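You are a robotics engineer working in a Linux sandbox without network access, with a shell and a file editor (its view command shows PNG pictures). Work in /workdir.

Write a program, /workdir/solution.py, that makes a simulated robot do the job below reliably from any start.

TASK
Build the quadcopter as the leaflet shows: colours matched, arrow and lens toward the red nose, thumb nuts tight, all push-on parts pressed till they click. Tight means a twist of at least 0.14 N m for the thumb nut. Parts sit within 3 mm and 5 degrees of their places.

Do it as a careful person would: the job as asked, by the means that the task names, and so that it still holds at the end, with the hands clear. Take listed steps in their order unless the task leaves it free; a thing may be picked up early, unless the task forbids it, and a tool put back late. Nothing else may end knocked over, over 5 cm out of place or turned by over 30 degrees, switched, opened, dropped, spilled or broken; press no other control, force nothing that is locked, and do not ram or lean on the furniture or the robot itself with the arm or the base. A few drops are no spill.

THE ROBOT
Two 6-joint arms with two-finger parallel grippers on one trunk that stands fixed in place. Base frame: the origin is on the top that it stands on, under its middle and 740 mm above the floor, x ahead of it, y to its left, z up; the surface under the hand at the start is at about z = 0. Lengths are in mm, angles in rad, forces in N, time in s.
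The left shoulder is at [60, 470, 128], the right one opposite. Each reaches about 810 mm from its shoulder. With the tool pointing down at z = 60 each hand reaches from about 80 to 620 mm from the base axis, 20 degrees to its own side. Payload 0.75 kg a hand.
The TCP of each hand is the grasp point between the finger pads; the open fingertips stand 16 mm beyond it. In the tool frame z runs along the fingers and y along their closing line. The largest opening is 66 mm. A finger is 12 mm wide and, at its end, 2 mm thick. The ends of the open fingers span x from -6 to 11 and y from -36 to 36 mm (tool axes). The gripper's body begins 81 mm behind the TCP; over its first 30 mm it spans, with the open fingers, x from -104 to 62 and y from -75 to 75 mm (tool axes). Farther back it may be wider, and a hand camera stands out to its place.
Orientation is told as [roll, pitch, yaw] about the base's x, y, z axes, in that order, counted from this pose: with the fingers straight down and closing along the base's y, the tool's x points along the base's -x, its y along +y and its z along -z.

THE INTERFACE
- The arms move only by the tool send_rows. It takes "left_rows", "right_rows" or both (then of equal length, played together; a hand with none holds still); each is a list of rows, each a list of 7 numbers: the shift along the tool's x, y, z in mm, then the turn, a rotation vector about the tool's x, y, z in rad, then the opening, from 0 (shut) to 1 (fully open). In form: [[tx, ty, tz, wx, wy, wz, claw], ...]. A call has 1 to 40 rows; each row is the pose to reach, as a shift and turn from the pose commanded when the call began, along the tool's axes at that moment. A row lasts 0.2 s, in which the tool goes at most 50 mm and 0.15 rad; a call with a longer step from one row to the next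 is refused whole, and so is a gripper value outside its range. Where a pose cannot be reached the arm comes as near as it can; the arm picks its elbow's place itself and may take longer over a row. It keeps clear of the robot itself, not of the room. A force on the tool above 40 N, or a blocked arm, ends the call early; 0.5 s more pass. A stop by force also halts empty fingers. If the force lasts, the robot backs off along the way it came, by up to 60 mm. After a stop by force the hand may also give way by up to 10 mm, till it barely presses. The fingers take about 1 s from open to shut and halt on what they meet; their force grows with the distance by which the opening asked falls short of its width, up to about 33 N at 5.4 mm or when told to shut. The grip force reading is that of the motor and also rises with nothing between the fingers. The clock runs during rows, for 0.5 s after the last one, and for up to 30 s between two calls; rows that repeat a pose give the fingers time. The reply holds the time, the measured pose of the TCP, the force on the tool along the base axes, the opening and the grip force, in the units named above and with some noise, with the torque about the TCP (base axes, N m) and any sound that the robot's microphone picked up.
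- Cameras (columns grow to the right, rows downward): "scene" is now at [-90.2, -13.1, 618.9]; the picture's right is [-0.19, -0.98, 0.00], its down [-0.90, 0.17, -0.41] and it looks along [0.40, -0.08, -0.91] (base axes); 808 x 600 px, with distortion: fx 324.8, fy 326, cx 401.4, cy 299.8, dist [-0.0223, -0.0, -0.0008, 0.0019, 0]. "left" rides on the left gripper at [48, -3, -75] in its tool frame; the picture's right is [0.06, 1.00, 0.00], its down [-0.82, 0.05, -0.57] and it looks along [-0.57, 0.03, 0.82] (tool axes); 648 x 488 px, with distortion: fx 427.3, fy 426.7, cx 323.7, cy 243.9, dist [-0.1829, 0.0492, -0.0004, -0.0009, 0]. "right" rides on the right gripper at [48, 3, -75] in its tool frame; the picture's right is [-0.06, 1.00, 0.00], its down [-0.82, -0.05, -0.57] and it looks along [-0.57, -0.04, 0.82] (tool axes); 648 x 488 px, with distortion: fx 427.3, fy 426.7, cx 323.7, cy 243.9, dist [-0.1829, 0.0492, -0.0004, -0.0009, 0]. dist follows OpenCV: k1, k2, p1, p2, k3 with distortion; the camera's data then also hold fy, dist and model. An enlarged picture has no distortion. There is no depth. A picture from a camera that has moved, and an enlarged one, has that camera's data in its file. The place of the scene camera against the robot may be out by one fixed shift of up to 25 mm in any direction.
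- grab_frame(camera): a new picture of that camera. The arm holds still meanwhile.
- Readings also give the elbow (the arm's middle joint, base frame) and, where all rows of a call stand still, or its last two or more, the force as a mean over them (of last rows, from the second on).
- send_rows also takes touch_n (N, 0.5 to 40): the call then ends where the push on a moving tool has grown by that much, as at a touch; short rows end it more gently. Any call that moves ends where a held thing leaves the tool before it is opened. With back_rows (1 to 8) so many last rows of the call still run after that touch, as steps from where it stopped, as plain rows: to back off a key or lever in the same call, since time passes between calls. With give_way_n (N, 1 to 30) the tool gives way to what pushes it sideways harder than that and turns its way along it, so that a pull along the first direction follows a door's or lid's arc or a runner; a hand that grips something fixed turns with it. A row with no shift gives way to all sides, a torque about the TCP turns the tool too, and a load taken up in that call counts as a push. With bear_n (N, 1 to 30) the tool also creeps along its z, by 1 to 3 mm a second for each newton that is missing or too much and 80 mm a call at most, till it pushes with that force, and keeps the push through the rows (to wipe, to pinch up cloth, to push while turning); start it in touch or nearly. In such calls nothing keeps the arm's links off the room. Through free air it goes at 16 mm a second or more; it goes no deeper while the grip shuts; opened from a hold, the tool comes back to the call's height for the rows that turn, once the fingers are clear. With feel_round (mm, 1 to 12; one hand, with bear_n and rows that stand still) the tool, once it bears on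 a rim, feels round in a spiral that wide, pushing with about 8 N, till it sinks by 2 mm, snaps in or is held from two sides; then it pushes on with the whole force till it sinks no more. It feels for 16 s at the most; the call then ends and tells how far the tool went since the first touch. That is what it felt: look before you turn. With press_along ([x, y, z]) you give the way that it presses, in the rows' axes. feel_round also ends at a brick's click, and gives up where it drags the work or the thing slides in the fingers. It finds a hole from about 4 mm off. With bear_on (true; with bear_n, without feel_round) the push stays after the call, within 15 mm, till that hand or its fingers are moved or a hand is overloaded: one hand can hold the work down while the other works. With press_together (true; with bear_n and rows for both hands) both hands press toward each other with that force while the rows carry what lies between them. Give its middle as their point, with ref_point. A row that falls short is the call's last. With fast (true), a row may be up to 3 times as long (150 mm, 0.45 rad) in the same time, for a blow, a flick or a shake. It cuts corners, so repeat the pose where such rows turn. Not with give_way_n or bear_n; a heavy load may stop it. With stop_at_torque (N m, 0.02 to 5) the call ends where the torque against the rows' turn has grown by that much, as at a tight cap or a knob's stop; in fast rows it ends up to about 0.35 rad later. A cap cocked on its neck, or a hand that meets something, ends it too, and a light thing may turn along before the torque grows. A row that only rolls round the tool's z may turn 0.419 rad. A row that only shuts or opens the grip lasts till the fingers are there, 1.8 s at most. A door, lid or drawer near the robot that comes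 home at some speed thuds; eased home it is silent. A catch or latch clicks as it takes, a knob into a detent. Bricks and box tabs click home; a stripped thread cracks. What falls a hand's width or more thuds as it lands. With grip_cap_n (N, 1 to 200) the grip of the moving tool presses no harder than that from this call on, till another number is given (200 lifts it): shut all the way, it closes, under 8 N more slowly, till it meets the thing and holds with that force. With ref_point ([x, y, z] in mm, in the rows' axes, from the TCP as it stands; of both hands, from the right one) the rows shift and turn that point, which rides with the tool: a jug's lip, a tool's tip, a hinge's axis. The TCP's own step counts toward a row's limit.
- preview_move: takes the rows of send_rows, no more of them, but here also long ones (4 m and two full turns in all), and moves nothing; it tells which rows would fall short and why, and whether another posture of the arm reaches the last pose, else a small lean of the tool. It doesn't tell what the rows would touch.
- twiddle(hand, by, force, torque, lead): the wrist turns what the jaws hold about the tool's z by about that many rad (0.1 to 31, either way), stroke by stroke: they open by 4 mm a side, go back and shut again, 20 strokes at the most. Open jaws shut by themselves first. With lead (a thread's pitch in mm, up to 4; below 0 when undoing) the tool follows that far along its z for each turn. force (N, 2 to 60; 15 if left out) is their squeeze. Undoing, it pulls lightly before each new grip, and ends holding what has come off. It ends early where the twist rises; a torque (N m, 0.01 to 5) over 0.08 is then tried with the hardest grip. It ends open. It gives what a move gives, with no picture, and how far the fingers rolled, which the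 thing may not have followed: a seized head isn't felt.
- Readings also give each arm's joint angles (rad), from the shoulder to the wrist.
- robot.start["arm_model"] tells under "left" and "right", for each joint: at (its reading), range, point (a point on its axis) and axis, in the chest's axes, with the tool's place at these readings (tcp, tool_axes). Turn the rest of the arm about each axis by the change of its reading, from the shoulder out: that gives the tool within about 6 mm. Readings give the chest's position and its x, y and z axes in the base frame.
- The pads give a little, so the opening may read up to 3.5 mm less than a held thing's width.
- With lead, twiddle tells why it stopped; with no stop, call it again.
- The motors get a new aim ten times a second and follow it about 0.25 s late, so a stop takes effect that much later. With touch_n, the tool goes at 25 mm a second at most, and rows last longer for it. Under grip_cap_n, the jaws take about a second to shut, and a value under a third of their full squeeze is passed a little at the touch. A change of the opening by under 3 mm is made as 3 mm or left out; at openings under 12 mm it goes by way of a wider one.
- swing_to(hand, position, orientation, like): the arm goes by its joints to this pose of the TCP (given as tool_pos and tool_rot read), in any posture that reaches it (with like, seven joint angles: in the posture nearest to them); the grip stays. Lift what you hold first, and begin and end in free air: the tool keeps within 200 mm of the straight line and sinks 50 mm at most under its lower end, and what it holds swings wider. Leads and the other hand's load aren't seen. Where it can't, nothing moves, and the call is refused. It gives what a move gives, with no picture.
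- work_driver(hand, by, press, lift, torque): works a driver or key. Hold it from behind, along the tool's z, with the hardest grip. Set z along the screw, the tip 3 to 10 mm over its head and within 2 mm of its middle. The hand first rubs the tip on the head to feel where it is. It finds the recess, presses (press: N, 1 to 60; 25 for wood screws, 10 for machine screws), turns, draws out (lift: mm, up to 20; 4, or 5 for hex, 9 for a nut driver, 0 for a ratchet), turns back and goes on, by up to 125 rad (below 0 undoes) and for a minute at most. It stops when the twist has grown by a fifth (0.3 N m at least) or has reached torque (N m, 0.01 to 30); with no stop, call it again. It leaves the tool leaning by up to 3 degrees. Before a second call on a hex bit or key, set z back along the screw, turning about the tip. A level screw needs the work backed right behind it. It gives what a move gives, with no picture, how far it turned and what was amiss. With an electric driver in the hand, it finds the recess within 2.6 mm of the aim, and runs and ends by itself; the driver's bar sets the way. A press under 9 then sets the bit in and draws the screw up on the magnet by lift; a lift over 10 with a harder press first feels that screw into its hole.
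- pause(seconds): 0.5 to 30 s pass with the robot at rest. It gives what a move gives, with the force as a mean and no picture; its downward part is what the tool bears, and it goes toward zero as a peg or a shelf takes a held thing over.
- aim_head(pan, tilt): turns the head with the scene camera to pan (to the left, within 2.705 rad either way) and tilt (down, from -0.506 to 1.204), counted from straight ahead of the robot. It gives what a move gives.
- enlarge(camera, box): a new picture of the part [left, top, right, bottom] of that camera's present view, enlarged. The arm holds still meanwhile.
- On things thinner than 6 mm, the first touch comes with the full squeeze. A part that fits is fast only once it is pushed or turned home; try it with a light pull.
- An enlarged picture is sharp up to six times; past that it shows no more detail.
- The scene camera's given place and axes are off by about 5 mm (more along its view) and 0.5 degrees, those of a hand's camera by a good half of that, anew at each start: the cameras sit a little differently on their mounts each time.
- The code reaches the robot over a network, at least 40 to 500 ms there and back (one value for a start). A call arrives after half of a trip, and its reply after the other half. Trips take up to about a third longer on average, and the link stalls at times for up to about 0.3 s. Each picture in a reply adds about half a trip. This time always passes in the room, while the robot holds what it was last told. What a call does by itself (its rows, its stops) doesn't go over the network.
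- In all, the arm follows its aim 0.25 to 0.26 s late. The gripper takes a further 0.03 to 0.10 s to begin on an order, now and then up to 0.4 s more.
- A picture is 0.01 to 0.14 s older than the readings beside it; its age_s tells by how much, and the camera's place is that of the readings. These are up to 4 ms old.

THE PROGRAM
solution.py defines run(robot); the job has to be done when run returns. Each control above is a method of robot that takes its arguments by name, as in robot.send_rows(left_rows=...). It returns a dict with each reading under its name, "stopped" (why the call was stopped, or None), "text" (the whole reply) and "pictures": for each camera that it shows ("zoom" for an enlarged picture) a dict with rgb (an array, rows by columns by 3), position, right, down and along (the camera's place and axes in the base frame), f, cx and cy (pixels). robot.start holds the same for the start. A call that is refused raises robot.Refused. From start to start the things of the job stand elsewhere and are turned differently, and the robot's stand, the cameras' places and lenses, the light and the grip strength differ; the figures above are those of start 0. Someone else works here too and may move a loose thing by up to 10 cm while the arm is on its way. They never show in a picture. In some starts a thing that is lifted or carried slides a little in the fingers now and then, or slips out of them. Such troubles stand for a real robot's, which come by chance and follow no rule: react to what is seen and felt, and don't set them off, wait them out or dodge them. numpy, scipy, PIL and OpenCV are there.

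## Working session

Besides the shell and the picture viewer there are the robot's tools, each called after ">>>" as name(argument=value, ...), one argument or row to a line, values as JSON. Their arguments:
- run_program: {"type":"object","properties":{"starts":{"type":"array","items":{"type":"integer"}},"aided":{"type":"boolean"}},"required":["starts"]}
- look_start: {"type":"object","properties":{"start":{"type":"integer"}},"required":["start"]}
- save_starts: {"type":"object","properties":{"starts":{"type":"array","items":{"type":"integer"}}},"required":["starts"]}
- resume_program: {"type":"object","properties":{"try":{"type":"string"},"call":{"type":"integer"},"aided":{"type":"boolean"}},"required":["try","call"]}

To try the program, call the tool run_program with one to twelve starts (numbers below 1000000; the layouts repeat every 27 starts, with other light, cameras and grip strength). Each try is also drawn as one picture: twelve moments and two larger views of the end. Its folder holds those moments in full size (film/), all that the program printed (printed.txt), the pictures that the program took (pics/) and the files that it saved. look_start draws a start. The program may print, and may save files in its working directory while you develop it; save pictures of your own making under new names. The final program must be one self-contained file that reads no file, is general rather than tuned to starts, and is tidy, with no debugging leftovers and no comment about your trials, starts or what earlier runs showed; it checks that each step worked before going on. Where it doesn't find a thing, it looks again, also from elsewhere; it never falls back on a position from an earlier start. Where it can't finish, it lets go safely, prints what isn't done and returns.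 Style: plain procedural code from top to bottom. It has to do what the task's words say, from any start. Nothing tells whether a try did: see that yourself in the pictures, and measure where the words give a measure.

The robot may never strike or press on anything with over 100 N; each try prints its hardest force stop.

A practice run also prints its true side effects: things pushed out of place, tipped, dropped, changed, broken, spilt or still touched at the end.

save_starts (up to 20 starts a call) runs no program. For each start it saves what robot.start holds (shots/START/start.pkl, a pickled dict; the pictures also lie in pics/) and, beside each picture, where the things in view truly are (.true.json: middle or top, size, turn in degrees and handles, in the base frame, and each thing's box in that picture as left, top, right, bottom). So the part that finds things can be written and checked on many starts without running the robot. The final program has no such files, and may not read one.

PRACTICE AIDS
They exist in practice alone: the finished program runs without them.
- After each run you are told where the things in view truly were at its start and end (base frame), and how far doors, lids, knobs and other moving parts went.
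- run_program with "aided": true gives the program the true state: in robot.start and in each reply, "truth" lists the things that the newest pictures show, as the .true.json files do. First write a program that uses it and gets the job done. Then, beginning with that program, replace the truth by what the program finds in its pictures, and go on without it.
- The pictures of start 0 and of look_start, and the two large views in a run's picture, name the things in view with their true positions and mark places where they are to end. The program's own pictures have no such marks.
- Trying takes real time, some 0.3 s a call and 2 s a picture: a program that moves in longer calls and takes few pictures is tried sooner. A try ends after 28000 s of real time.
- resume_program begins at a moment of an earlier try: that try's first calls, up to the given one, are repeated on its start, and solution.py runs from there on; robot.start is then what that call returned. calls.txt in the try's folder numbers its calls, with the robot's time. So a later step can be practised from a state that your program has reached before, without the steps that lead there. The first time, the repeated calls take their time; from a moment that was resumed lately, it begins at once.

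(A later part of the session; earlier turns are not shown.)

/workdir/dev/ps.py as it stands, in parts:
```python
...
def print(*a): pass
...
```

```bash
cd /workdir/dev; sed -n 1600,1960p src.py
```

```text
    shot = look_at(w, hand, part)
    dbg_pic(shot, 'look1', [(part["solids"], part["pose"])])  #D
    confirm(w, shot, part)
    for other in lying(w, part):
        if norm(middle_of(other) - middle_of(part)) < 130 and in_view(shot, middle_of(other)):
            observe(w, shot, other, 0 if other is w["body"] else 10)
    clear = 8 + min(16 - apply(inv(hold), part["solids"][0]["points"])[:, 2].min(), 22) if is_upright(part["pose"]) else 25
    move_to(w, hand, part["pose"] @ hold @ shift(0, 0, -clear - 14), clear_opening(part, hold))
    move_to(w, hand, part["pose"] @ hold @ shift(0, 0, -clear))
    shot = look_at(w, hand, part)
    dbg_pic(shot, 'look2', [(part["solids"], part["pose"])])  #D
    if not is_upright(part["pose"]): dump(w, shot, 'tipped2')  #D
    if not observe(w, shot, part, least=0.35 if is_upright(part["pose"]) else 0.25):
        confirm(w, shot, part)
    steer(w, hand, TIP, part["pose"] @ hold, 0.9, 5)
    set_jaws(w, hand, 0)
    say('closed', w["reply"][hand + "_opening"], w["reply"][hand + "_grasp_force"], deg(gap(true_tool(w, hand), part["pose"] @ hold)))  #D
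    if not gripping(w, hand, pinch_of(part, hold)[2]):
        raise Setback(f"the fingers missed the {name_of(part)}")
    tool = true_tool(w, hand)
    part["across"] = level(hold[:3, 1])
    part["grip"] = squared(part, inv(tool) @ part["pose"])
    part.update(pose=None, place="hand")
    w["held"][hand] = part
    if at_its_seat(w, hand) and is_caught(w, hand):
        part["fast"] = part["kind"] not in (*LAID_ON, "nut")
        count_as_on(w, hand)
        raise Setback(f"the {name_of(part)} holds on to the drone")
    move_to(w, hand, within_reach(hand, shift(0, 0, 45) @ tool))
    shot = take_shot(w, hand, apply(true_tool(w, hand) @ part["grip"], part["middle"]), part["radius"] + 8)
    dbg_pic(shot, 'held', [(part["solids"], shot["tool"] @ part["grip"])])  #D
    fit_grip(w, shot, part, 0.15)


def let_go(w, hand, rise):
    """Opens the fingers a little and draws them back."""
    w["held"][hand] = None
    if w["claw"][hand] == 0:
        set_jaws(w, hand, w["reply"][hand + "_opening"] + 8)
    tool = true_tool(w, hand)
    sink(w, hand, TIP, -25 * tool[:3, 2], 5)
    move_to(w, hand, within_reach(hand, tool @ shift(0, 0, -rise)))


def set_down(w, hand, part, goal):
    """Lays the held part on the table and looks how it has come to lie."""
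    travel(w, hand, within_reach(hand, shift(0, 0, 35) @ goal @ inv(part["grip"])))
    fit_grip(w, take_shot(w, hand), part, 0)
    tool = goal @ inv(part["grip"])
    move_to(w, hand, shift(0, 0, 12) @ tool)
    point = apply(part["grip"], part["middle"])
    steer(w, hand, point, shift(0, 0, 4) @ tool, 3, 8)
    sink(w, hand, point, -7 * UP)
    part.update(place="table", failed=[])
    put_on_map(w, part, true_tool(w, hand) @ part["grip"], (5, 5, 0.15, 0.003, 0.003, 0.1))
    let_go(w, hand, 55)
    move_to(w, hand, overlook(w, hand, part, tool), FULL_OPENING)
    shot = look_at(w, hand, part)
    dbg_pic(shot, 'down', [(part["solids"], part["pose"])])  #D
    confirm(w, shot, part)


def shunt_plans(w, part):
    """The ways to set the drone down clear of a part that lies too close to it to be taken."""
    body, maps = w["body"], height_maps(w, w["body"])
    goals = [shift(x, y) @ body["pose"] @ turn(0, 0, yaw)
             for x, y in product(range(-100, 101, 20), repeat=2) for yaw in (0, 0.3, -0.3)]
    goals = [goal for goal in goals
             if not on_site(goal, part, ROOM) and not any(on_site(goal, other) for other in lying(w, body))]
    return carryings(maps, body, takings(maps, body, body["pose"], True), sorted(goals, key=site_cost)[:3])


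def carry(w, part, plans):
    """Lays a part elsewhere on the table by the best of the plans; with none, it makes room around the part."""
    if not plans:
        neighbours = [other for other in lying(w, part, w["body"]) if apart(part, other) < 45]
        options = [(relay_plans(w, height_maps(w, other), other, goals_of(w, other)), other)
                   for other in sorted(neighbours, key=lambda other: apart(part, other))[:3]]
        plans, part = next((option for option in options if option[0]), ([], part))
    if not plans and part is not w["body"] and apart(part, w["body"]) < 45:
        plans, part = shunt_plans(w, part), w["body"]
    if not plans:
        raise Setback(f"no way is found to move the {name_of(part)}")
    _, hand, hold, goal = plans[0]
    say('===== carry', name_of(part), round(plans[0][0], 1), hand, middle_of(part), goal[:2, 3])  #D
    pick(w, hand, part, hold)
    set_down(w, hand, part, goal)


# ---------------------------------------------------------------- fitting parts to the drone

# per kind: how far above its seat it first meets the drone, and below what height it has gone on
ENTRY = dict(arm=(20.8, 2.2), deck=(11.8, 2.2), nut=(7.8, 5.3), controller=(4.5, 3.2), canopy=(5, 3.6), battery=(10, 5),
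             camera=(4.5, 3.2), antenna=(8.4, 5.5), propeller=(8, 4.5))
LAID_ON = ("arm", "deck")
# how far aside a part has strayed from its seat; how low an unturned nut comes only if it has missed its stud
STRAYED, BESIDE_THE_STUD = 5.5, 1.8
BESIDE = [(0, 0), (0, 0), (1, 1), (-1, -1), (1, -1), (-1, 1)]


def fitted(w, *but):
    return [part for part in w["parts"] if part["place"] == "drone" and not any(part is other for other in but)]


def on_seat(w, kind, corner):
    return next((part for part in fitted(w) if (part["kind"], part["corner"]) == (kind, corner)), None)


def base_of(w, part):
    """The part that carries this one's seat, if that is not the body."""
    if part["kind"] == "propeller":
        return on_seat(w, "arm", part["corner"])
    return on_seat(w, "deck", None) if part["kind"] in TRAYS else None


def rebuild_drone(w):
    """Makes the body's model that of the drone as far as it is built."""
    solids = [solid(apply(part["seat"], s["points"]), s["colour"]) for part in fitted(w) for s in part["solids"]]
    w["body"].update(bulk(w["body"]["bare"] + solids), built=bool(solids))


def fit_on_drone(w, shot, part, seat, spread, reaches=(8, 4)):
    """Measures where a part sits on the drone, starting from this seat; gives that and the fit's quality."""
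    body = w["body"]
    others = [(body["bare"], body["pose"]), *((other["solids"], body["pose"] @ other["seat"]) for other in fitted(w, part)),
              *in_the_way(w, shot, body, body["pose"])]
    pose = body["pose"] @ seat
    found = fit(shot["pics"][:1], shot["camera"], part["solids"], pose, spread, others, reaches)[0]
    found, quality, count, _ = fit(shot["pics"], shot["camera"], part["solids"], found, spread, others, (6, 4), prior=pose)
    return inv(body["pose"]) @ found, quality * min(1, count / 20)


def settle(w, part, seat):
    """Notes where a part sits within the play of its holes, and how high while it is not yet home."""
    off, laid_on = inv(part["ideal"]) @ seat, part["kind"] in LAID_ON
    slack, height = 0.8 if laid_on else 1.5, 0 if laid_on or part["fast"] else max(off[2, 3], 0)
    part["seat"] = part["ideal"] @ shift(*np.clip(off[:2, 3], -slack, slack), height) @ turn(0, 0, yaw_of(off))
    rebuild_drone(w)


def watch_drone(w, shot):
    """Finds the drone near its place on the map, or else takes it off the map."""
    body = w["body"]
    if observe(w, shot, body):
        return
    dump(w, shot, 'nodrone')  #D
    pivot = shift(shot["tool"][:3, 3])
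    turned = [pivot @ turn(0, 0, yaw) @ inv(pivot) @ body["pose"] for yaw in np.arange(-4, 5) * 0.12]
    put_on_map(w, body, best_match(w, shot, body, turned, 25)[1], spread=(3, 3, 0.15, 0.003, 0.003, 0.03))
    remainder = TERMS[shot["hand"]][20:]
    w["cov"][remainder, remainder] += (4 * ERROR_SPREAD[20:]) ** 2
    if observe(w, shot, body, least=0.15):
        return
    lose(body, middle_of(body))
    raise Setback("the drone is not where it was")


def target_of(w, part, base_seat=None):
    """Where the part has to go, given how the part that carries it sits."""
    base = base_of(w, part)
    if base is None:
        return w["body"]["pose"] @ part["ideal"]
    return w["body"]["pose"] @ (base["seat"] if base_seat is None else base_seat) @ inv(base["ideal"]) @ part["ideal"]


def sight_seat(w, hand, part, close=True):
    """Looks at the held part and its seat in one picture; gives the seat's pose."""
    between = (target_of(w, part)[:3, 3] + apply(true_tool(w, hand) @ part["grip"], part["middle"])) / 2
    shot = take_shot(w, hand, between if close else None, part["radius"] + 22)
    fit_grip(w, shot, part, 0.15 * close)
    before = inv(shot["camera"]) @ target_of(w, part)  #D
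    watch_drone(w, shot)
    base, seat = base_of(w, part), None
    if base is not None:
        seat, quality = fit_on_drone(w, shot, base, base["seat"], [0.6, 0.6, 0.3, 0.004, 0.004, 0.02], (6, 3))
        say('base', quality, deg(gap(base["seat"], seat)))  #D
        seat = seat if quality > 0.25 else base["seat"]
        settle(w, base, seat)
    say('seat moved', deg(gap(shot["camera"] @ before, target_of(w, part, seat))))  #D
    dbg_pic(shot, 'seat', [(w["body"]["solids"], w["body"]["pose"]), (part["solids"], shot["tool"] @ part["grip"])])  #D
    target = target_of(w, part, seat)
    tool = target @ inv(part["grip"])
    if norm(wrist_of(hand, tool)) > 599 or -tool[2, 2] < np.cos(0.12 if part["kind"] == "nut" else 0.6):
        raise Setback(f"the {name_of(part)} cannot reach its seat as it is held")
    return target


def vantage(w, hand, part, target):
    """A pose above and near the seat from which the camera sees enough of the drone past the held part."""
    body, pic, tool, choices = w["body"], w["lens"][hand], target @ inv(part["grip"]), []
    rise, maps = max(top_of(body) + 18 - target[2, 3], 30), height_maps(w)
    for x, y in np.mgrid[-70:71:35, -70:71:35].reshape(2, -1).T:
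        pose = within_reach(hand, shift(x * level(tool[:3, 0]) + y * level(tool[:3, 1]) + rise * UP) @ tool, 585)
        view = inv(pose @ w["mount"][hand])
        hiding = [(fingers(GRIPS[part["kind"]][2]), view @ pose), (part["solids"], view @ pose @ part["grip"])]
        rim = outline(pic, body["solids"], view @ body["pose"], hiding, 12)
        inside = in_frame(pic, to_pixels(pic, rim["rays"]), 40)
        slopes = edge_slopes(view, body["pose"], rim["points"][inside], rim["normals"][inside], pic["f"])[2]
        cov = inv(slopes.T @ slopes + np.diag(1 / np.square([5, 5, 5, 0.02, 0.02, 0.1])))
        across = lever(target[:3, 3] - body["pose"][:3, 3])[:2]
        error = np.sqrt(np.trace(across @ cov @ across.T) + cov[5, 5] * min(part["radius"], 50) ** 2)
        choices.append((error + 0.002 * np.hypot(x, y) + 0.3 * min(pose_cost(maps, hand, pose, hand_points(40)), 20), pose))
    return min(choices, key=lambda choice: choice[0])[1]


def sight_closely(w, hand, part, target, height):
    """Looks at the seat from this height over it; the deck, which hides the drone, goes a little aside for that."""
    tool = target @ inv(part["grip"])
    if part["kind"] == "deck":
        move_to(w, hand, shift(0, 0, 24) @ tool)
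        move_to(w, hand, shift(30 * level(tool[:3, 0]) + 24 * UP) @ tool)
    elif height:
        move_to(w, hand, shift(0, 0, height) @ tool)
    return sight_seat(w, hand, part)


def line_up(w, hand, part):
    """Brings the held part to just over its seat; gives the seat's pose."""
    mouth = ENTRY[part["kind"]][0]
    over = vantage(w, hand, part, target_of(w, part))
    travel(w, hand, over)
    target = sight_seat(w, hand, part, close=False)
    tool = target @ inv(part["grip"])
    move_to(w, hand, within_reach(hand, shift(0, 0, over[2, 3] - tool[2, 3]) @ tool))
    target = sight_closely(w, hand, part, target, mouth + 11)
    steer(w, hand, part["grip"][:3, 3], shift(0, 0, mouth + 2.5) @ target @ inv(part["grip"]), 0.7, 3)
    say('at mouth', deg(gap(shift(0, 0, mouth + 2.5) @ target, true_tool(w, hand) @ part["grip"])))  #D
    return target


def height_over(w, hand, part, place):
    return (true_tool(w, hand) @ part["grip"])[2, 3] - place[2]


def circle(w, hand, point):
    """Circles lightly on the rim that holds the tool's point up, so that the part can drop in."""
    centre = apply(true_tool(w, hand), point) - 1.2 * UP
    places = [centre + radius * np.array([np.cos(a), np.sin(a), 0]) for radius in (2, 3, 4) for a in np.arange(6) * PI / 3]
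    send(w, hand, shifts_to(w, hand, point, places + [centre] * 2), free=False)
    doubt(w, w["body"], [2, 2, 0, 0, 0, 0.03])


def tipped_in_fingers(w, hand, part):
    before = part["grip"]
    fit_grip(w, take_shot(w, hand), part, 0)
    return norm(gap(before, part["grip"])[3:]) > 0.15


def lower(w, hand, part, place):
    """Lowers the part toward the place till it is held up; gives its height over the place, or infinity if it strays."""
    point, (mouth, enough), centre, circled = part["grip"][:3, 3], ENTRY[part["kind"]], place, False
    height = wanted = height_over(w, hand, part, place)
    while wanted > -3:
        wanted -= 1.7 if wanted < 6 or wanted > mouth - 4 else 3.5
        step_to(w, hand, point, centre + wanted * UP, free=wanted > mouth + 0.5)
        height = height_over(w, hand, part, place)
        say('   lower', wanted, apply(true_tool(w, hand), point) - place)  #D
        if height - wanted > 2.6:
            press(w, hand, point, 4)
            before, height = height, height_over(w, hand, part, place)
            say('   nudge', apply(true_tool(w, hand), point) - place)  #D
            if before - height < 0.8:
                if circled or height < enough:
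                    break
                circle(w, hand, point)
                say('   CIRCLE', apply(true_tool(w, hand), point) - place)  #D
                if height_over(w, hand, part, place) < height - 1:
                    centre = np.r_[apply(true_tool(w, hand), point)[:2], place[2]]
                circled = True
            wanted = height_over(w, hand, part, place)
        if part["kind"] == "nut" and height < BESIDE_THE_STUD:
            return np.inf
    if part["kind"] == "nut" and circled and tipped_in_fingers(w, hand, part):
        return np.inf
    return height if norm((apply(true_tool(w, hand), point) - place)[:2]) < STRAYED else np.inf


def is_caught(w, hand):
    """Lifts the held part a little; if the drone comes up with it, lets both down again and tells so."""
    body, before, seat = w["body"], true_tool(w, hand), w["held"][hand]["ideal"]
    sink(w, hand, TIP, 10 * UP)
    shot = take_shot(w, hand)
    moved = shot["tool"] @ inv(before)
    fits = [refine(w, shot, body, pose, (4, 4, 4, 0.08, 0.08, 0.08)) for pose in (body["pose"], moved @ body["pose"])]
    pose, quality, _ = max(fits, key=lambda found: found[1])
    rise, lift = ((other @ seat - body["pose"] @ seat)[2, 3] for other in (pose, moved @ body["pose"]))
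    say('CAUGHT?', 'rise', rise, 'lift', lift, [f[1] for f in fits], deg(gap(body["pose"], pose)))  #D
    dump(w, shot, 'caught')  #D
    if quality < 0.2 or rise < max(0.6 * lift, 4):
        return False
    sink(w, hand, TIP, -(lift + 1) * UP)
    doubt(w, body, [3, 3, 0, 0, 0, 0.05])
    return True


def at_its_seat(w, hand):
    """Whether the held part is so near its seat that it may be caught there."""
    part = w["held"][hand]
    if "ideal" not in part or w["body"]["pose"] is None:
        return False
    off = gap(w["body"]["pose"] @ part["ideal"], true_tool(w, hand) @ part["grip"])
    return norm(off[:2]) < STRAYED and off[2] < ENTRY[part["kind"]][0] + 2


def count_as_on(w, hand):
    """Enters the held part as being on its seat."""
    part, w["held"][hand] = w["held"][hand], None
    part.update(place="drone", seat=shift(0, 0, 4.5 * (part["kind"] == "nut")) @ inv(w["body"]["pose"]) @ target_of(w, part))
    rebuild_drone(w)


def slide_on(w, hand, part, target):
    """Lowers the part onto its seat; where it is held up, it lifts it, looks again and tries beside."""
    mouth, enough = ENTRY[part["kind"]]
    for x, y in BESIDE:
        height = lower(w, hand, part, apply(target, (x, y, 0)))
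        say('ATTEMPT', name_of(part), (x, y), 'height', height)  #D
        if height < enough or is_caught(w, hand):
            return
        doubt(w, w["body"], [1.5, 1.5, 0, 0, 0, 0.02])
        target = sight_closely(w, hand, part, target, None)
        start = mouth if part["kind"] == "deck" else min(height, mouth)
        steer(w, hand, part["grip"][:3, 3], target @ shift(0, 0, start + 2.5) @ inv(part["grip"]), 0.8, 3)
    raise Setback(f"the {name_of(part)} does not go onto its seat")


def push_home(w, hand, forces, give, snaps):
    """Presses harder and harder till a snap is heard or the hand has sunk by give mm; tells if it snapped and stayed."""
    start = apply(true_tool(w, hand), TIP)[2]
    for force in forces:
        ran = press(w, hand, TIP, force)
        say('   pressed', force, apply(true_tool(w, hand), TIP)[2] - start, w["reply"][hand + "_wrist_force"], apply(true_tool(w, hand), TIP)[:2])  #D
        if not ran or w["snaps"] > snaps or apply(true_tool(w, hand), TIP)[2] < start - give:
            break
    press(w, hand, TIP, 0)
    return w["snaps"] > snaps


def loosen(w, part):
    """Counts a part that lies on the drone as loose again, so that it is taken off and put on anew."""
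    pose = w["body"]["pose"] @ part["seat"]
    lose(part, apply(pose, part["middle"]))
    rebuild_drone(w)
    put_on_map(w, part, pose, spread=(2, 2, 2, 0.05, 0.05, 0.05))
    part["pose"] = pose


def check_seat(w, hand, part):
    """Looks whether a part sits on its seat, or on the way into it; if it doesn't, it counts as loose again."""
    body, kind = w["body"], part["kind"]
    doubt(w, body, [1.5, 1.5, 0, 0, 0, 0.02])
    shot = take_shot(w, hand, apply(body["pose"] @ part["seat"], part["middle"]), part["radius"] + 14)
    dbg_pic(shot, 'check', [(body["solids"], body["pose"])])  #D
    watch_drone(w, shot)
    if kind == "battery": dump(w, shot, 'check')  #D
    home, yaw = shift(0, 0, part["ideal"][2, 3] - part["seat"][2, 3]) @ part["seat"], 0.3 if kind == "propeller" else 0.05
    fits = [fit_on_drone(w, shot, part, shift(0, 0, height) @ home, [1, 1, 3, 0.05, 0.05, yaw], (14, 6))
            for height in (0, 3, 6)[:1 if part["fast"] else 3]]
    seat, quality = max(fits, key=lambda found: found[1] * (1.15 if found is fits[0] else 1))
    off = gap(home, seat)
    say('CHECK', name_of(part), part["fast"], 'q', quality, 'off seat', deg(off))  #D
```

```bash
cd /workdir/dev; sed -n 1960,2280p src.py; cat dbg.py; cat x25.py
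```

```text
    say('CHECK', name_of(part), part["fast"], 'q', quality, 'off seat', deg(off))  #D
    height, tilt = (2.7, 0.07) if kind in LAID_ON else (ENTRY[kind][1] + 2.5, 0.12)
    if part["fast"] or quality > 0.3 and norm(off[:2]) < 2.7 and -2.7 < off[2] < height and norm(off[3:5]) < tilt:
        start = home if part["fast"] or kind in LAID_ON else shift(0, 0, off[2]) @ home
        settle(w, part, fit_on_drone(w, shot, part, start, [0.4, 0.4, 0.1, 0.002, 0.002, yaw / 2])[0])
        return
    dump(w, shot, 'unseated')  #D
    part["seat"] = seat
    loosen(w, part)
    if quality < 0.3 or off[2] <= -2.7:
        lose(part, part["last"])
        expect_tipping(w, part)
    raise Setback(f"the {name_of(part)} does not sit right")


def hover_over(w, part, height, opening):
    """Brings an empty hand over a part on the drone, with its fingertips at this height over the part's foot."""
    body, maps, points = w["body"], height_maps(w), hand_points(opening)
    ways = [(hand, shift(0, 0, height) @ turn(0, 0, yaw) @ FINGERS_DOWN @ shift(-TIP)) for hand in HANDS for yaw in ROUND]
    costs = [pose_cost(maps, hand, body["pose"] @ part["seat"] @ hold, points) for hand, hold in ways]
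    if min(costs) == np.inf:
        raise Setback(f"the {name_of(part)} on the drone is out of reach")
    hand, hold = ways[np.argmin(costs)]
    make_room_for(w, hand)
    travel(w, hand, shift(0, 0, 50) @ body["pose"] @ part["seat"] @ hold, FULL_OPENING)
    check_seat(w, hand, part)
    move_to(w, hand, shift(0, 0, 12) @ body["pose"] @ part["seat"] @ hold, opening)
    steer(w, hand, TIP, body["pose"] @ part["seat"] @ hold, 0.7, 4)
    return hand


def press_from_above(w, part):
    """Presses a part home with the fingertips on its top; if it will not click, it is to be put on anew."""
    part["presses"] += 1
    if part["presses"] <= 2:
        hand, snaps = hover_over(w, part, top_of(part) + 2.5, 5), w["snaps"]
        sink(w, hand, TIP, -4.5 * UP, 1.5)
        part["fast"] = push_home(w, hand, (6, 12, 17, 22, 26, 30), 7, snaps)
        let_go(w, hand, 45)
        check_seat(w, hand, part)
    if not part["fast"]:
        loosen(w, part)
        raise Setback(f"the {name_of(part)} does not click")


# ---------------------------------------------------------------- turning the nuts

ROLL_END, NUT_WIDTH, NUT_OPENING = 2.85, GRIPS["nut"][2], 32.0


def roll(w, hand, angle, rate=0.4, **options):
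    """Rolls the hand about the middle of its fingertips."""
    start, count = w["aim"][hand], int(abs(angle) / rate) + 1
    aims = [start @ shift(TIP) @ turn(0, 0, angle * k / count) @ shift(-TIP) for k in range(1, count + 1)]
    return send(w, hand, aims + aims[-1:] * 2, free=False, **options)


def grip_nut_anew(w, hand, nut):
    """With the open fingers over the nut: rolls back and takes it, with the fingers beside the battery tray's wall."""
    body = w["body"]
    across, now = yaw_of(inv(body["pose"]) @ true_tool(w, hand) @ FINGERS_DOWN), joint_reading(w, hand)[5]
    angles = np.linspace(-ROLL_END, PI - ROLL_END, 60) - now
    roll(w, hand, angles[(np.abs(np.cos(across - angles)) < 0.2) | (nut["seat"][0, 3] > 0)][0],
         opening=NUT_OPENING)
    doubt(w, body, [2, 2, 0, 0, 0, 0.05])
    shot = take_shot(w, hand)
    y = yaw_of(body["pose"])  #D
    dbg_pic(shot, 'nut', [(body['solids'], body['pose'])])  #D
    watch_drone(w, shot)
    seat, quality = fit_on_drone(w, shot, nut, nut["seat"], [0.6, 0.6, 1, 0.003, 0.003, 0.01])
    say('drone turned', np.degrees(yaw_of(body['pose']) - y), 'nut', quality, seat[:3, 3] - nut["ideal"][:3, 3])  #D
    if quality > 0.25:
        settle(w, nut, seat)
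    else:
        check_seat(w, hand, nut)
    tips = apply(body["pose"], (*nut["seat"][:2, 3], DECK_TOP + 8))
    steer(w, hand, TIP, shift(tips) @ turn(0, 0, yaw_of(true_tool(w, hand) @ FINGERS_DOWN)) @ FINGERS_DOWN @ shift(-TIP), 0.9, 6)
    set_jaws(w, hand, 0)
    if not gripping(w, hand, NUT_WIDTH):
        raise Setback("the fingers missed the nut on its stud")


def twist_on(w, hand):
    """The twist that the hand puts on the nut, from the torque reading and from how far the wrist trails."""
    lag = wrapped(joints_for(hand, w["aim"][hand])[5] - joint_reading(w, hand)[5])
    say('      twist', w["reply"][hand + "_ft_torque"][2], JOINT_STIFFNESS[5] * lag, 'j6', joint_reading(w, hand)[5], 'tip z', apply(true_tool(w, hand), TIP)[2] - DECK_TOP)  #D
    return (w["reply"][hand + "_ft_torque"][2] + JOINT_STIFFNESS[5] * lag) / 2


def stroke(w, hand):
    """One stroke on the nut while pressing the drone to the mat; gives the twist if the nut came up tight."""
    twists, brisk = [], True
    while joint_reading(w, hand)[5] < ROLL_END - 0.1 and gripping(w, hand, NUT_WIDTH):
        left = ROLL_END - joint_reading(w, hand)[5]
        if brisk:
            press(w, hand, TIP, 7)
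            if not roll(w, hand, left, 0.25, stop_at_torque=0.14):
                press(w, hand, TIP, 9)
            twist_on(w, hand)  #D
            twists, brisk = [], False
            continue
        roll(w, hand, min(0.1, left))
        twists.append(twist_on(w, hand))
        if len(twists) > 1 and (min(twists[-2:]) > 0.27 or len(twists) > 11 or twists[-1] < max(twists) - 0.13):
            roll(w, hand, -twists[-1] / JOINT_STIFFNESS[5])
            return np.mean(sorted(twists)[-3:]) if min(twists[-2:]) < 0.27 else min(twists[-2:])
        brisk = len(twists) > 1 and max(twists) < 0.13
    return 0.0


def screw_down(w, hand, nut):
    """Runs the nut in the fingers down its stud till it is tight; a twist counts only with the fingers off the deck."""
    stiff_strokes = 0
    for count in range(24):
        twist = stroke(w, hand)
        press(w, hand, TIP, 0)
        off_deck = apply(inv(w["body"]["pose"]) @ true_tool(w, hand), TIP)[2] > DECK_TOP + 1.5
        stiff_strokes = stiff_strokes + 1 if twist > 0.21 and off_deck else 0
        say('STROKE', count, 'twist', twist, off_deck, 'height', nut["seat"][2, 3] - DECK_TOP)  #D
        set_jaws(w, hand, 25)
        if stiff_strokes > 2 * (nut["seat"][2, 3] > DECK_TOP + 3.2):
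            doubt(w, w["body"], [3, 3, 0, 0, 0, 0.08])
            nut.update(fast=True, seat=nut["ideal"].copy())
            rebuild_drone(w)
            return
        sink(w, hand, TIP, 13 * UP, 5)
        grip_nut_anew(w, hand, nut)
    raise Setback("a nut does not get tight")


# ---------------------------------------------------------------- the job

STEPS = ([("arm", corner) for corner in range(4)] + [("deck", None)] + [("nut", corner) for corner in range(4)]
         + [(kind, None) for kind in ("controller", "canopy", "battery", "camera", "antenna")]
         + [("propeller", corner) for corner in range(4)])
SETBACKS_PER_STEP = 8


def suits(part, kind, corner):
    return part["kind"] == kind and (kind not in ("arm", "propeller") or part["colour"] == CORNER_COLOURS[corner])


def goals_of(w, part):
    """Where a loose part is to go in the end."""
    step = next(step for step in STEPS if suits(part, *step) and on_seat(w, *step) is None)
    return [w["site"] @ seat for seat in seats(*step)]


def clear_site(w, site, extra, step=None):
    """Lays aside what lies on the site, but for the parts that this step takes anyway."""
    for part in lying(w, w["body"]):
        if part["pose"] is not None and on_site(site, part, extra) and not (step and suits(part, *step)):
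            carry(w, part, relay_plans(w, height_maps(w, part), part, goals_of(w, part)))


def prepare_site(w, kind, corner):
    """Has the body stand where both hands can work on it, with nothing else in the way."""
    body = w["body"]
    if body["pose"] is None:
        search(w, body)
    if w["site"] is None:
        w["site"] = choose_site(w)
        say('site', w["site"][:2, 3], np.degrees(yaw_of(w["site"])), site_cost(w["site"]), site_cost(body["pose"]))  #D
    if site_cost(body["pose"]) > site_cost(w["site"]) + (6 if body.get("built") else 1.5):
        clear_site(w, w["site"], 0)
        maps = height_maps(w, body)
        carry(w, body, carryings(maps, body, takings(maps, body, body["pose"], True), [w["site"]]))
    clear_site(w, body["pose"], 0 if body.get("built") else ROOM, (kind, corner))


def fetch(w, kind, corner):
    """Takes a part for this step so that it can go straight to its seat; gives the hand and the part."""
    for _ in range(4):
        loose = [part for part in w["parts"] if part["place"] == "table" and suits(part, kind, corner)]
        if all(part["pose"] is None for part in loose):
            search(w, loose[0])
        goals, options = [w["body"]["pose"] @ seat for seat in seats(kind, corner)], []
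        for part in [part for part in loose if part["pose"] is not None]:
            maps = height_maps(w, part)
            plans = direct_plans(maps, part, part["pose"], goals)
            options.append((plans[0] if plans else (np.inf,), part, maps))
        plan, part, maps = min(options, key=lambda option: option[0][0] - 20 * on_site(w["body"]["pose"], option[1]))
        if plan[0] > least_cost(maps, part, goals) + 4 or plan[0] == np.inf:
            detours = relay_plans(w, maps, part, goals)
            if plan[0] == np.inf or detours and detours[0][0] + 3 < plan[0]:
                carry(w, part, detours)
                continue
        cost, hand, hold, goal = plan
        say('===== fetch', name_of(part), corner, round(cost, 1), hand, 'lean', np.degrees(np.arccos(-hold[2, 2])), middle_of(part))  #D
        part.update(corner=corner, ideal=inv(w["body"]["pose"]) @ goal, fast=False, presses=0)
        pick(w, hand, part, hold)
        return hand, part
    raise Setback(f"no way is found to bring the {kind} to its seat")


def put_on(w, kind, corner):
    """Fetches a part, puts it on its seat and makes it fast if it is to be."""
    (hand, part), snaps = fetch(w, kind, corner), w["snaps"]
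    slide_on(w, hand, part, line_up(w, hand, part))
    count_as_on(w, hand)
    if kind == "nut":
        screw_down(w, hand, part)
    elif kind in LAID_ON:
        push_home(w, hand, (3,), 3, snaps)
    else:
        part["fast"] = push_home(w, hand, (9, 13, 17, 20, 23, 26), 4, snaps)
    let_go(w, hand, 45)
    check_seat(w, hand, part)
    part["fast"] |= kind in LAID_ON


def do_step(w, kind, corner):
    """Does what is left of a step."""
    if not w["surveyed"]:
        survey(w)
    for part in w["parts"]:
        if part["place"] == "table" and part["pose"] is None and not part["sought"]:
            search(w, part)
    prepare_site(w, kind, corner)
    part = on_seat(w, kind, corner)
    if part is None:
        put_on(w, kind, corner)
    elif kind == "nut":
        hand = hover_over(w, part, 19, NUT_OPENING)
        grip_nut_anew(w, hand, part)
        screw_down(w, hand, part)
        let_go(w, hand, 45)
    elif kind in LAID_ON:
        hover_over(w, part, 50, FULL_OPENING)
        part["fast"] = True
    else:
        press_from_above(w, part)


def recover(w):
    """After a setback: gets both hands free and clear of the work."""
    for hand in HANDS:
        part, tool = w["held"][hand], true_tool(w, hand)
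        if part:
            w["held"][hand] = None
            set_jaws(w, hand, 0)
            if w["reply"][hand + "_opening"] > 3:
                w["held"][hand] = part
                if at_its_seat(w, hand) and is_caught(w, hand):
                    count_as_on(w, hand)
                else:
                    sink(w, hand, TIP, 25 * UP, 3)
            else:
                lose(part, apply(tool @ part["grip"], part["middle"]))
                expect_tipping(w, part)
        if not w["held"][hand] and tool[2, 3] < 110:
            let_go(w, hand, 70)
        bend_elbow(w, hand)
    for hand in HANDS:
        if w["held"][hand]:
            put_back(w, hand, w["held"][hand])


def put_back(w, hand, part):
    """Lays a held part on a free spot."""
    if part is w["body"]:
        goals = [w["site"]]
    else:
        if w["body"]["pose"] is None:
            search(w, w["body"])
        tool = true_tool(w, hand)
        goals = [goal for spot in free_spots(w, height_maps(w), part, tool[:3, 3], [hand], dict.fromkeys(HANDS, 0))
                 for goal in layings(part, spot)]
    plans = carryings(height_maps(w), part, [(0, hand, inv(part["grip"]))], goals)
    if not plans:
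        raise Setback(f"no place is found to lay down the {name_of(part)}")
    make_room_for(w, hand)
    set_down(w, hand, part, plans[0][3])


def is_done(w, kind, corner):
    part = on_seat(w, kind, corner)
    return part is not None and part["fast"]


def build(w):
    """Takes the steps in their order; stops at one that fails again and again."""
    for kind, corner in STEPS:
        setbacks, shaken = 0, False
        while not is_done(w, kind, corner) or shaken:
            try:
                if shaken:
                    recover(w)
                    shaken = False
                else:
                    do_step(w, kind, corner)
            except (Setback, w["robot"].Refused, np.linalg.LinAlgError) as trouble:
                print(f"{kind}: {trouble}")
                say('SETBACK', kind, corner, trouble)  #D
                checkpoint(w, 'setback')  #D
                setbacks, shaken = setbacks + 1, True
                if setbacks > SETBACKS_PER_STEP:
                    return
        checkpoint(w, f'{kind}{corner}')  #D


def finish(w):
    """Frees and parks the hands and tells what is not done."""
    for hand in HANDS:
        try:
            if w["held"][hand]:
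                recover(w)
            park(w, hand)
        except (Setback, w["robot"].Refused) as trouble:
            print(trouble)
    undone = [kind for kind, corner in STEPS if not is_done(w, kind, corner)]
    print("Not done: " + ", ".join(undone) if undone else "The quadcopter is built.")


import pickle, time, os
np.set_printoptions(precision=2, suppress=True, linewidth=200)
DBG = dict(calls=0, n=0, f=None, t0=time.time())
def say(*a):
    if DBG['f'] is None: DBG['f'] = open('dbg.txt', 'w')
    print(f"[{DBG['calls']}]", *[np.round(x, 2) if isinstance(x, (float, np.floating)) else x for x in a], file=DBG['f'], flush=True)
class Proxy:
    def __init__(s, r): s.r = r; s.start = r.start; s.Refused = r.Refused
    def __getattr__(s, name):
        f = getattr(s.r, name)
        def call(**k):
            DBG['calls'] += 1
            out = f(**k)
            if out.get('truth'): DBG['truth'] = out['truth']
            if name not in ('grab_frame', 'enlarge'):
                import re
                odd = [l for l in out['text'].split('\n') if not re.match(r'(time|stops so far|left_|right_|chest|head pan|truth|every row|left joints allow|right joints allow)', l) and l.strip()]
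                if odd or out['stopped']: say(name, 'TEXT', out['stopped'], odd)
                if out['stopped'] and 'torque' not in out['stopped'] and 'twist' not in out['stopped']:
                    h = 'left' if 'left_rows' in k else 'right'
                    say('   STOP', h, out[h + '_tool_pos'], out[h + '_tool_rot'], out[h + '_wrist_force'], out[h + '_joint angles'], 'rows', len(k.get(h + '_rows', [])))
            return out
        return call
def note(*a):
    if DBG.get('g') is None: DBG['g'] = open('moves.txt', 'w')
    print(f"[{DBG['calls']}]", *[np.round(x, 2) if isinstance(x, (float, np.floating)) else x for x in a], file=DBG['g'], flush=True)
def dbg_reply(w, hand, reply, expected):
    import sys
    note(sys._getframe(2).f_code.co_name, sys._getframe(3).f_code.co_name, hand[0], 'tip', apply(true_tool(w, hand), TIP), 'dq', np.round((joint_reading(w, hand) - expected) * 1000, 0), 'F', reply[hand + '_wrist_force'], 'T', reply[hand + '_ft_torque'], 'open', reply[hand + '_opening'])
def dbg_pic(shot, tag, things=()):
    ims = []
    for pic in shot['pics']:
        I = np.ascontiguousarray(np.clip(pic['rgb'], 0, 255).astype(np.uint8)[:, :, ::-1])
        V = inv(shot['camera'])
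        for k, (solids, T) in enumerate(things):
            r = outline(pic, solids, V @ T, [(s, V @ t) for j, (s, t) in enumerate(things) if j != k] + [(shot['jaws'], V @ shot['tool'])], 7)
            for q in to_pixels(pic, r['rays']): cv2.circle(I, (int(round(q[0] * 4)), int(round(q[1] * 4))), 4, ((255, 255, 0), (255, 0, 255), (0, 255, 255))[k % 3], -1, cv2.LINE_AA, 2)
        ims.append(cv2.resize(I, (648, 488), interpolation=cv2.INTER_AREA))
    cv2.imwrite(f"d{DBG['calls']:04d}_{tag}.jpg", np.hstack(ims), [cv2.IMWRITE_JPEG_QUALITY, 85])
def checkpoint(w, tag):
    say('CHECKPOINT', tag, 'cpu', round(time.process_time()), 'real', round(time.time() - DBG['t0']))
    pickle.dump((DBG['calls'], {k: ({a: b for a, b in v.items() if a not in ('pictures', 'truth')} if k == 'reply' else v) for k, v in w.items() if k not in ('robot', 'lens')}), open(f"ck{DBG['calls']:04d}_{tag}.pkl", 'wb'))
def restore(robot, path):
    DBG['calls'], w = pickle.load(open(path, 'rb')); w['robot'] = robot
    w['lens'] = {h: picture(robot.r.grab_frame(camera=h)['pictures'][h]) for h in HANDS}; DBG['calls'] += 2
    return w
def deg(step): return np.r_[step[:3], np.degrees(step[3:])]
def dump(w, shot, tag):
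    s = dict(shot, pics=[dict(p, rgb=p['rgb'].astype(np.uint8)) for p in shot['pics']])
    pickle.dump((s, {k: v for k, v in w.items() if k not in ('robot', 'lens', 'reply')}), open(f"s{DBG['calls']:04d}_{tag}.pkl", 'wb'))
def truth_near(p, kind, r=70):
    names = dict(arm='motor arm', nut='thumb nut', camera='drone camera', deck='top deck', controller='flight controller', battery='battery pack')
    return [(t['centre'], 'tilt', t.get('tilt')) for t in DBG.get('truth', []) if t['name'] == names.get(kind, kind) and norm(np.array(t['centre'])[:2] - p[:2]) < r]
def run(robot):
    robot = Proxy(robot); w = new_world(robot); survey(w); w['site'] = choose_site(w)
    rng = np.random.default_rng(int(abs(robot.start['left_tool_pos'][0] * 10)))
    for kind in ('arm', 'propeller', 'battery', 'arm', 'controller', 'nut', 'arm', 'canopy', 'camera', 'arm', 'antenna', 'deck'):
        part = None
        try:
            cands = [(takings(height_maps(w, p), p, p['pose'], False), p) for p in w['parts'] if p['kind'] == kind and p['pose'] is not None and (is_upright(p['pose']) or kind == 'antenna')]
            cands = [c for c in cands if c[0]]
            if not cands: say('##### NONE', kind); continue
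            ways, part = min(cands, key=lambda c: c[0][0][0] + rng.uniform(0, 3))
            _, hand, hold = min(ways, key=lambda way: way[0] + rng.uniform(0, 4))
            pick(w, hand, part, hold)
            tool = true_tool(w, hand); high = rng.uniform() < 0.45
            if high:
                up = lifted(hand, w['aim'][hand]); follow(w, hand, leg(hand, w['aim'][hand], up, True))
                to = in_the_clear(hand, shift(*rng.uniform(-60, 60, 2)) @ up)
                w['held'][hand] = None
                follow(w, hand, leg(hand, w['aim'][hand], attainable(hand, within_reach(hand, to), up), False), w['reply'][hand + '_opening'] + 8); w['held'][hand] = part
            set_jaws(w, hand, w['reply'][hand + '_opening'] + 8)
            where = apply(true_tool(w, hand) @ part['grip'], part['middle'])
            say('##### DROPPED', name_of(part), where, 'lean', np.degrees(np.arccos(-hold[2, 2])))
            checkpoint(w, 'setback')
        except (Setback, robot.Refused) as e:
            say('SETBACK in drop', e)
        if part is None: continue
        shaken, setbacks, carried = True, 0, 0
        while setbacks <= 8:
            try:
                if shaken: recover(w); shaken = False
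                for p in w['parts']:
                    if p['pose'] is None and (not p['sought'] or alike(p, part)): search(w, p)
                tipped = [p for p in w['parts'] if alike(p, part) and not is_upright(p['pose'])]
                p = tipped[0] if tipped else part
                say('##### FOUND', name_of(p), 'down', -p['pose'][2, :3], middle_of(p), truth_near(middle_of(p), kind, 30))
                if carried and not tipped or carried > 4: break
                carry(w, p, relay_plans(w, height_maps(w, p), p, goals_of(w, p))); carried += 1
            except (Setback, robot.Refused, np.linalg.LinAlgError) as e:
                say('SETBACK', e); shaken = True; setbacks += 1
                if 'not to be seen' in str(e): setbacks += 3
        say('##### END', name_of(part), 'setbacks', setbacks, 'carried', carried, 'FAIL' if setbacks > 8 or carried > 4 else '')
        if setbacks > 8:
            try: recover(w)
            except Setback: pass
            for p in w['parts']: p['sought'] = True
    finish(w)
```

```bash
cd /workdir/dev; cat v.py; cat off.py; cat rg.sh; cat ds.py; python ds.py 057 | tail -30; N=50 W=170 ./rg.sh 057_start1 295 360
```

```text
import sys,glob,cv2,numpy as np,os
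# v.py RUN pat [pat...] : stack debug pictures
run=sorted(glob.glob(f'/workdir/runs/{sys.argv[1]}*'))[-1]
F=[f for p in sys.argv[2:] for f in sorted(glob.glob(f'{run}/d*{p}*.jpg'))]
I=[]
for f in F:
    a=cv2.imread(f)
    if a.shape[1]<1296: a=np.hstack([a,a*0])
    a=cv2.resize(a,None,fx=.7,fy=.7,interpolation=cv2.INTER_AREA) if len(F)>2 else a
    cv2.putText(a,os.path.basename(f),(4,16),0,.55,(0,0,0),3); cv2.putText(a,os.path.basename(f),(4,16),0,.55,(255,255,255),1); I.append(a)
c=2 if len(I)>2 else 1
while len(I)%c: I.append(I[0]*0)
cv2.imwrite('/tmp/m.png',np.vstack([np.hstack(I[i:i+c]) for i in range(0,len(I),c)]))
import sys; sys.path.insert(0,"/workdir/dev")
import pickle,glob,time,json
exec(open('/workdir/dev/src.py').read()+open('/workdir/dev/dbg.py').read())
from mont import mont
np.set_printoptions(precision=2,suppress=True,linewidth=170)
def camT(p):
    T=np.eye(4); R=np.array([p['right'],p['down'],p['along']]).T; u,_,v=np.linalg.svd(R); T[:3,:3]=u@v; T[:3,3]=p['position']; return T
def toolT(r,h):
    T=np.eye(4); T[:3,:3]=Rotation.from_euler('xyz',r[h+'_tool_rot']).as_matrix()@np.diag([-1.,1,-1]); T[:3,3]=r[h+'_tool_pos']; return T
def draw(pic,solids,T,others=(),img=None,col=(255,255,0)):
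    I=np.ascontiguousarray(np.clip(pic['rgb'],0,255).astype(np.uint8)[:,:,::-1]) if img is None else img
    r=outline(pic,solids,T,others,3)
    for q in to_pixels(pic,r['rays']): cv2.circle(I,(int(round(q[0]*4)),int(round(q[1]*4))),3,col,-1,cv2.LINE_AA,2)
    return I
NAMES={'drone body':'body','motor arm':'arm','top deck':'deck','flight controller':'controller','canopy':'canopy','battery pack':'battery','drone camera':'camera','antenna':'antenna','propeller':'propeller','thumb nut':'nut'}
def truth_of(L):
    out=[]
    for e in L:
        for t in e['truth'] or []:
            if t['name'] in NAMES and not any(o['name']==t['name'] and np.hypot(*np.subtract(o['centre'],t['centre'])[:2])<3 for o in out): out.append(t)
    return out
def mounts(L):
    M={}
    for e in L[:2]:
        h=e['cam']; a=picture(e['pic']); a['gain']=white_balance(a['rgb']); N=inv(camT(e['pic']))@toolT(e['r'],h)
        T,q,n,_=fit([a],np.eye(4),fingers(66,'black'),N,[3,3,3,.004,.004,.004],(),(40,25,14,6,3)); M[h]=inv(T)
    return M
def shot_of(e,M):
    h=e['cam']; a=picture(e['pic']); a['gain']=white_balance(a['rgb']); tool=toolT(e['r'],h)
    F=fingers(e['r'][h+'_opening'])
    return dict(pics=[a],camera=tool@M[h],hidden=hidden_pixels(a,[(F,inv(M[h]))]),tool=tool,others=[(F,tool)])
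PARTS=[new_part(k,c) for k,c,n in KIT]

def load(f):
    s,w=pickle.load(open(glob.glob('/workdir/runs/'+f)[0],'rb'))
    for p in s['pics']: p['rgb']=p['rgb'].astype(np.float32)
    return s,w
def say(*a): print(*[np.round(x, 2) if isinstance(x, (float, np.floating)) else x for x in a])

def replay_shot(run, ck, name, opening=65.9):
    """rebuild a shot from a saved picture and a checkpoint"""
    R='/workdir/runs/'+run; _,w=pickle.load(open(glob.glob(R+'/'+ck)[0],'rb')); hand=name.split('_')[1]
    def raw(n):
        d=json.load(open(f'{R}/pics/{n}.json')); d['rgb']=cv2.imread(f'{R}/pics/{n}.png')[:,:,::-1]; return d
    r=raw(name); side=-1 if hand=='left' else 1
    r0=raw('000_'+hand)
    import re
    nominal=NOMINAL(R,hand,r0)
    reading=camera_pose(r)@nominal
    w['reply']=dict(w['reply']); w['reply'][hand+'_tool_pos']=reading[:3,3]; w['reply'][hand+'_tool_rot']=Rotation.from_matrix((reading@FINGERS_DOWN)[:3,:3]).as_euler('xyz'); w['reply'][hand+'_opening']=opening
    class Rb:
        def grab_frame(s,camera): return dict(pictures={camera:r})
    w['robot']=Rb(); w['held']=dict.fromkeys(HANDS)
    return take_shot(w,hand),w
def NOMINAL(R,hand,r0):
    s=pickle.load(open(glob.glob('/workdir/shots/*/start.pkl')[0],'rb'))
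    return inv(camera_pose(s['pictures'][hand]))@tool_reading(dict(reply=s),hand)
#!/bin/bash
# rg.sh RUN from to [file]
awk -v a=$2 -v b=$3 '{n=substr($1,2,length($1)-2)+0; if(n>=a&&n<=b) print}' /workdir/runs/$1/${4:-dbg.txt} | cut -c1-${W:-200} | head -${N:-60}
import sys,glob,re,collections
rows=[]
for R in sorted(glob.glob('/workdir/runs/'+sys.argv[1]+'*')):
    cur=None
    for l in open(R+'/dbg.txt'):
        n=int(l[1:l.index(']')])
        if '##### DROPPED' in l:
            m=re.search(r'DROPPED (.*) \[(.*)\] lean (\S+)',l); cur=dict(run=R[14:],n=n,name=m[1],z=float(m[2].split()[2]),lean=float(m[3]),found=[],sb=[])
        elif 'SETBACK in drop' in l or 'NONE' in l: print(R[14:],l.strip()[:100])
        elif cur and '##### FOUND' in l:
            m=re.search(r'down \[(.*?)\]',l); t=re.search(r"'tilt', (\d+)",l); cur['found'].append((round(__import__('math').degrees(__import__('math').acos(max(-1,min(1,-float(m[1].split()[2])))))),int(t[1]) if t else None))
        elif cur and 'SETBACK' in l: cur['sb'].append(' '.join(l.split()[-4:]))
        elif cur and '##### END' in l: cur['fail']='FAIL' in l; cur['end']=n; rows.append(cur); cur=None
by=collections.defaultdict(list)
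for r in rows: by[r['name'].split()[-1]].append(r)
for k,v in by.items():
    print('==',k,len(v),'first tilt',[(r['found'][0][1] if r['found'] else '?') for r in v])
    for r in v:
        if r['fail'] or r['sb'] or any(t is not None and abs(a-t)>12 for a,t in r['found']): print('   ',r['run'],r['n'],r['end'],'FAIL' if r['fail'] else '','z',round(r['z']),'lean',round(r['lean']),r['found'][:6],r['sb'][:5])
== propeller 11 first tilt [0, 0, 0, 89, 0, 0, 0, 89, 0, 0, 0]
== battery 12 first tilt [0, 0, 0, 0, 0, 0, 0, 0, 0, 0, 0, 0]
    057_start7 165 209  z 132 lean 10 [(0, 0), (0, 0), (0, 0)] ['not where it was']
== controller 10 first tilt [0, '?', 0, '?', 0, 0, 0, 0, 0, 0]
    057_start11 279 369 FAIL z 127 lean 10 [] ['seen on the table', 'seen on the table', 'seen on the table']
    057_start13 296 454  z 51 lean 10 [(0, 0), (0, 0)] ['seen on the table', 'seen on the table']
    057_start18 277 416 FAIL z 124 lean 10 [] ['seen on the table', 'seen on the table', 'seen on the table']
== nut 11 first tilt [None, None, None, None, None, 0, None, None, None, 0, 0]
    057_start11 386 447  z 49 lean 0 [(89, None), (0, None), (0, None)] ['otherwise than it did']
    057_start13 471 572  z 51 lean 0 [(0, None), (180, None), (180, None), (91, 90), (0, 0)] ['otherwise than it did']
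    057_start14 336 383  z 52 lean 0 [(0, None), (0, None), (0, None)] ['not where it was']
    057_start15 292 335  z 52 lean 0 [(88, None), (0, None), (0, None)] ['otherwise than it did']
    057_start3 297 335  z 129 lean 0 [(89, None), (0, 0), (0, None)] ['otherwise than it did']
    057_start8 323 388  z 128 lean 0 [(0, 0), (0, 0)] ['seen on the table']
== canopy 12 first tilt [0, 0, 180, 0, 0, 0, 0, 0, 180, 0, 180, 0]
    057_start13 648 704  z 132 lean 0 [(0, 180), (0, 180), (0, 180), (0, 180)] ['not where it was', 'not where it was']
    057_start3 515 606 FAIL z 133 lean 10 [(0, 180), (0, 180), (0, 180), (0, 180), (0, 180), (0, 180)] ['not where it was', 'not where it was', 'not where it was', 'not where it was', 'not where it was']
    057_start7 452 514 FAIL z 137 lean 10 [(0, 180), (0, 180), (0, 180), (0, 180), (0, 180), (0, 180)] ['not where it was', 'not where it was', 'not where it was', 'not where it was', 'not where it was']
== camera 12 first tilt [0, 0, 0, 0, 90, 90, 143, 180, 0, 0, 0, 0]
    057_start1 584 624  z 137 lean 0 [(41, 0), (0, 0), (0, 0)] ['otherwise than it did']
    057_start11 692 730  z 55 lean 10 [(0, 0), (0, 13)] []
    057_start14 489 532  z 54 lean 20 [(39, 0), (0, 0), (0, 0)] ['otherwise than it did']
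    057_start18 597 638  z 56 lean 0 [(39, 90), (90, 90), (0, 0)] ['otherwise than it did']
    057_start2 563 568 FAIL z 137 lean 0 [(89, 143), (89, 143), (89, 143), (89, 143), (89, 143), (89, 143)] ['to move the camera', 'to move the camera', 'to move the camera', 'to move the camera', 'to move the camera']
    057_start20 525 626  z 137 lean 10 [(40, 180), (180, 180), (180, 180), (90, 90), (0, 0)] ['otherwise than it did']
    057_start3 628 668  z 138 lean 20 [(41, 0), (0, 0), (0, 0)] ['otherwise than it did']
    057_start8 524 569  z 55 lean 10 [(41, 0), (0, 0), (0, 0)] ['otherwise than it did']
== deck 12 first tilt [0, 0, 0, 0, 0, 0, 0, 0, 0, 0, 0, 0]
== antenna 5 first tilt [92, 92, 92, 92, 92]
    057_start14 611 653  z 54 lean 54 [(0, 92), (93, 92), (0, 0)] ['otherwise than it did']
[305] SETBACK the antenna is not to be seen on the table
[305] ##### FOUND orange arm down [ 0.   -1.    0.04] [337.32 168.44  10.34] [([337.0, 167.0, 18.0], 'tilt', 94)]
[305] ===== carry orange arm 0.2 left [337.32 168.44  10.34] [357.51 200.  ]
[310]   match orange arm [(0.01, 113)]
[310]   match orange arm [(0.06, -30)]
[310]   match orange arm [(0.44, 145)]
[310]   match orange arm [(0.02, -8), (0.0, 115)]
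[310]   match orange arm [(0.03, 139)]
[310]   observe orange arm 0.69 [-0.03  6.14 11.61 -4.3  -6.78  2.37]
[310] SETBACK the orange arm is not where it was
[312] ##### FOUND orange arm down [-0.07 -1.    0.07] [336.2  173.14  11.78] [([337.0, 167.0, 18.0], 'tilt', 94)]
[312] ===== carry orange arm 0.5 left [336.2  173.14  11.78] [357.51 200.  ]
[316]   match orange arm [(0.01, 70)]
[316]   match orange arm [(0.03, -19)]
[316]   match orange arm [(0.21, 140)]
[316]   match orange arm [(0.0, 170), (0.06, -36)]
[316]   match orange arm [(0.01, 64), (0.01, 123)]
[316]   observe orange arm 0.66 [  1.05   0.42  13.19  -5.61 -11.12   0.63]
[316] SETBACK the orange arm is not where it was
[322] ##### FOUND orange arm down [-0.04 -1.    0.09] [337.85 171.96  10.36] [([337.0, 167.0, 18.0], 'tilt', 94)]
[322] ===== carry orange arm 2.5 left [337.85 171.96  10.36] [357.51 200.  ]
[327]   match orange arm [(0.01, 116)]
[327]   match orange arm [(0.06, -29)]
[327]   match orange arm [(0.49, 145)]
[327]   match orange arm [(0.02, -8)]
[327]   match orange arm [(0.03, 140)]
[327]   observe orange arm 0.69 [-2.2   0.59 13.   -2.85 -9.95 -0.84]
[327] SETBACK the orange arm is not where it was
[329] ##### FOUND orange arm down [-0.04 -1.    0.05] [335.75 171.78  11.22] [([337.0, 167.0, 18.0], 'tilt', 94)]
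[329] ===== carry orange arm 1.7 left [335.75 171.78  11.22] [357.51 200.  ]
[333]   match orange arm [(0.01, 68)]
[333]   match orange arm [(0.03, -19)]
[333]   match orange arm [(0.16, 139)]
[333]   match orange arm [(0.0, 174), (0.05, -35)]
[333]   match orange arm [(0.01, 65), (0.01, 121)]
[333]   observe orange arm 0.54 [ 2.35  2.05 13.98 -5.57 -8.95  1.22]
[333] SETBACK the orange arm is not where it was
[341] ##### FOUND orange arm down [-0.03 -1.    0.05] [337.32 169.69  10.8 ] [([337.0, 167.0, 18.0], 'tilt', 94)]
[341] ===== carry orange arm 16.6 left [337.32 169.69  10.8 ] [253.32 249.75]
[345]   match orange arm [(0.09, 154)]
[345]   match orange arm [(0.15, -34)]
[345]   match orange arm [(0.56, 143)]
[345]   match orange arm [(0.03, -20)]
[345]   match orange arm [(0.22, 154)]
[345]   observe orange arm 0.82 [-0.62  3.28 13.38 -5.69 -8.3   1.6 ]
[345] SETBACK the orange arm is not where it was
[345] ##### END orange arm setbacks 9 carried 0 FAIL
[351]   match controller [(0.72, -134), (0.36, 45)]
[351]   observe controller 0.86 [-0.48 -0.29  0.3   0.06  0.37  0.21]
[355]   observe controller 0.85 [ 0.07 -0.32 -0.25  0.13  0.39  0.11]
```

```bash
cd /workdir/dev; python v.py 057_start1 0310; cp /tmp/m.png /tmp/m1.png; python v.py 057_start20 0064; python -c "
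import cv2,numpy as np
a=cv2.imread('/tmp/m1.png');b=cv2.imread('/tmp/m.png');print(a.shape,b.shape)
cv2.imwrite('/tmp/m.png',np.vstack([a,b]))"
```

```text
(976, 1296, 3) (488, 1296, 3)Traceback (most recent call last):
  File "/workdir/dev/v.py", line 13, in <module>
    cv2.imwrite('/tmp/m.png',np.vstack([np.hstack(I[i:i+c]) for i in range(0,len(I),c)]))
                             ~~~~~~~~~^^^^^^^^^^^^^^^^^^^^^^^^^^^^^^^^^^^^^^^^^^^^^^^^^^
    return _nx.concatenate(arrs, 0, dtype=dtype, casting=casting)
           ~~~~~~~~~~~~~~~^^^^^^^^^^^^^^^^^^^^^^^^^^^^^^^^^^^^^^^
ValueError: need at least one array to concatenate
```

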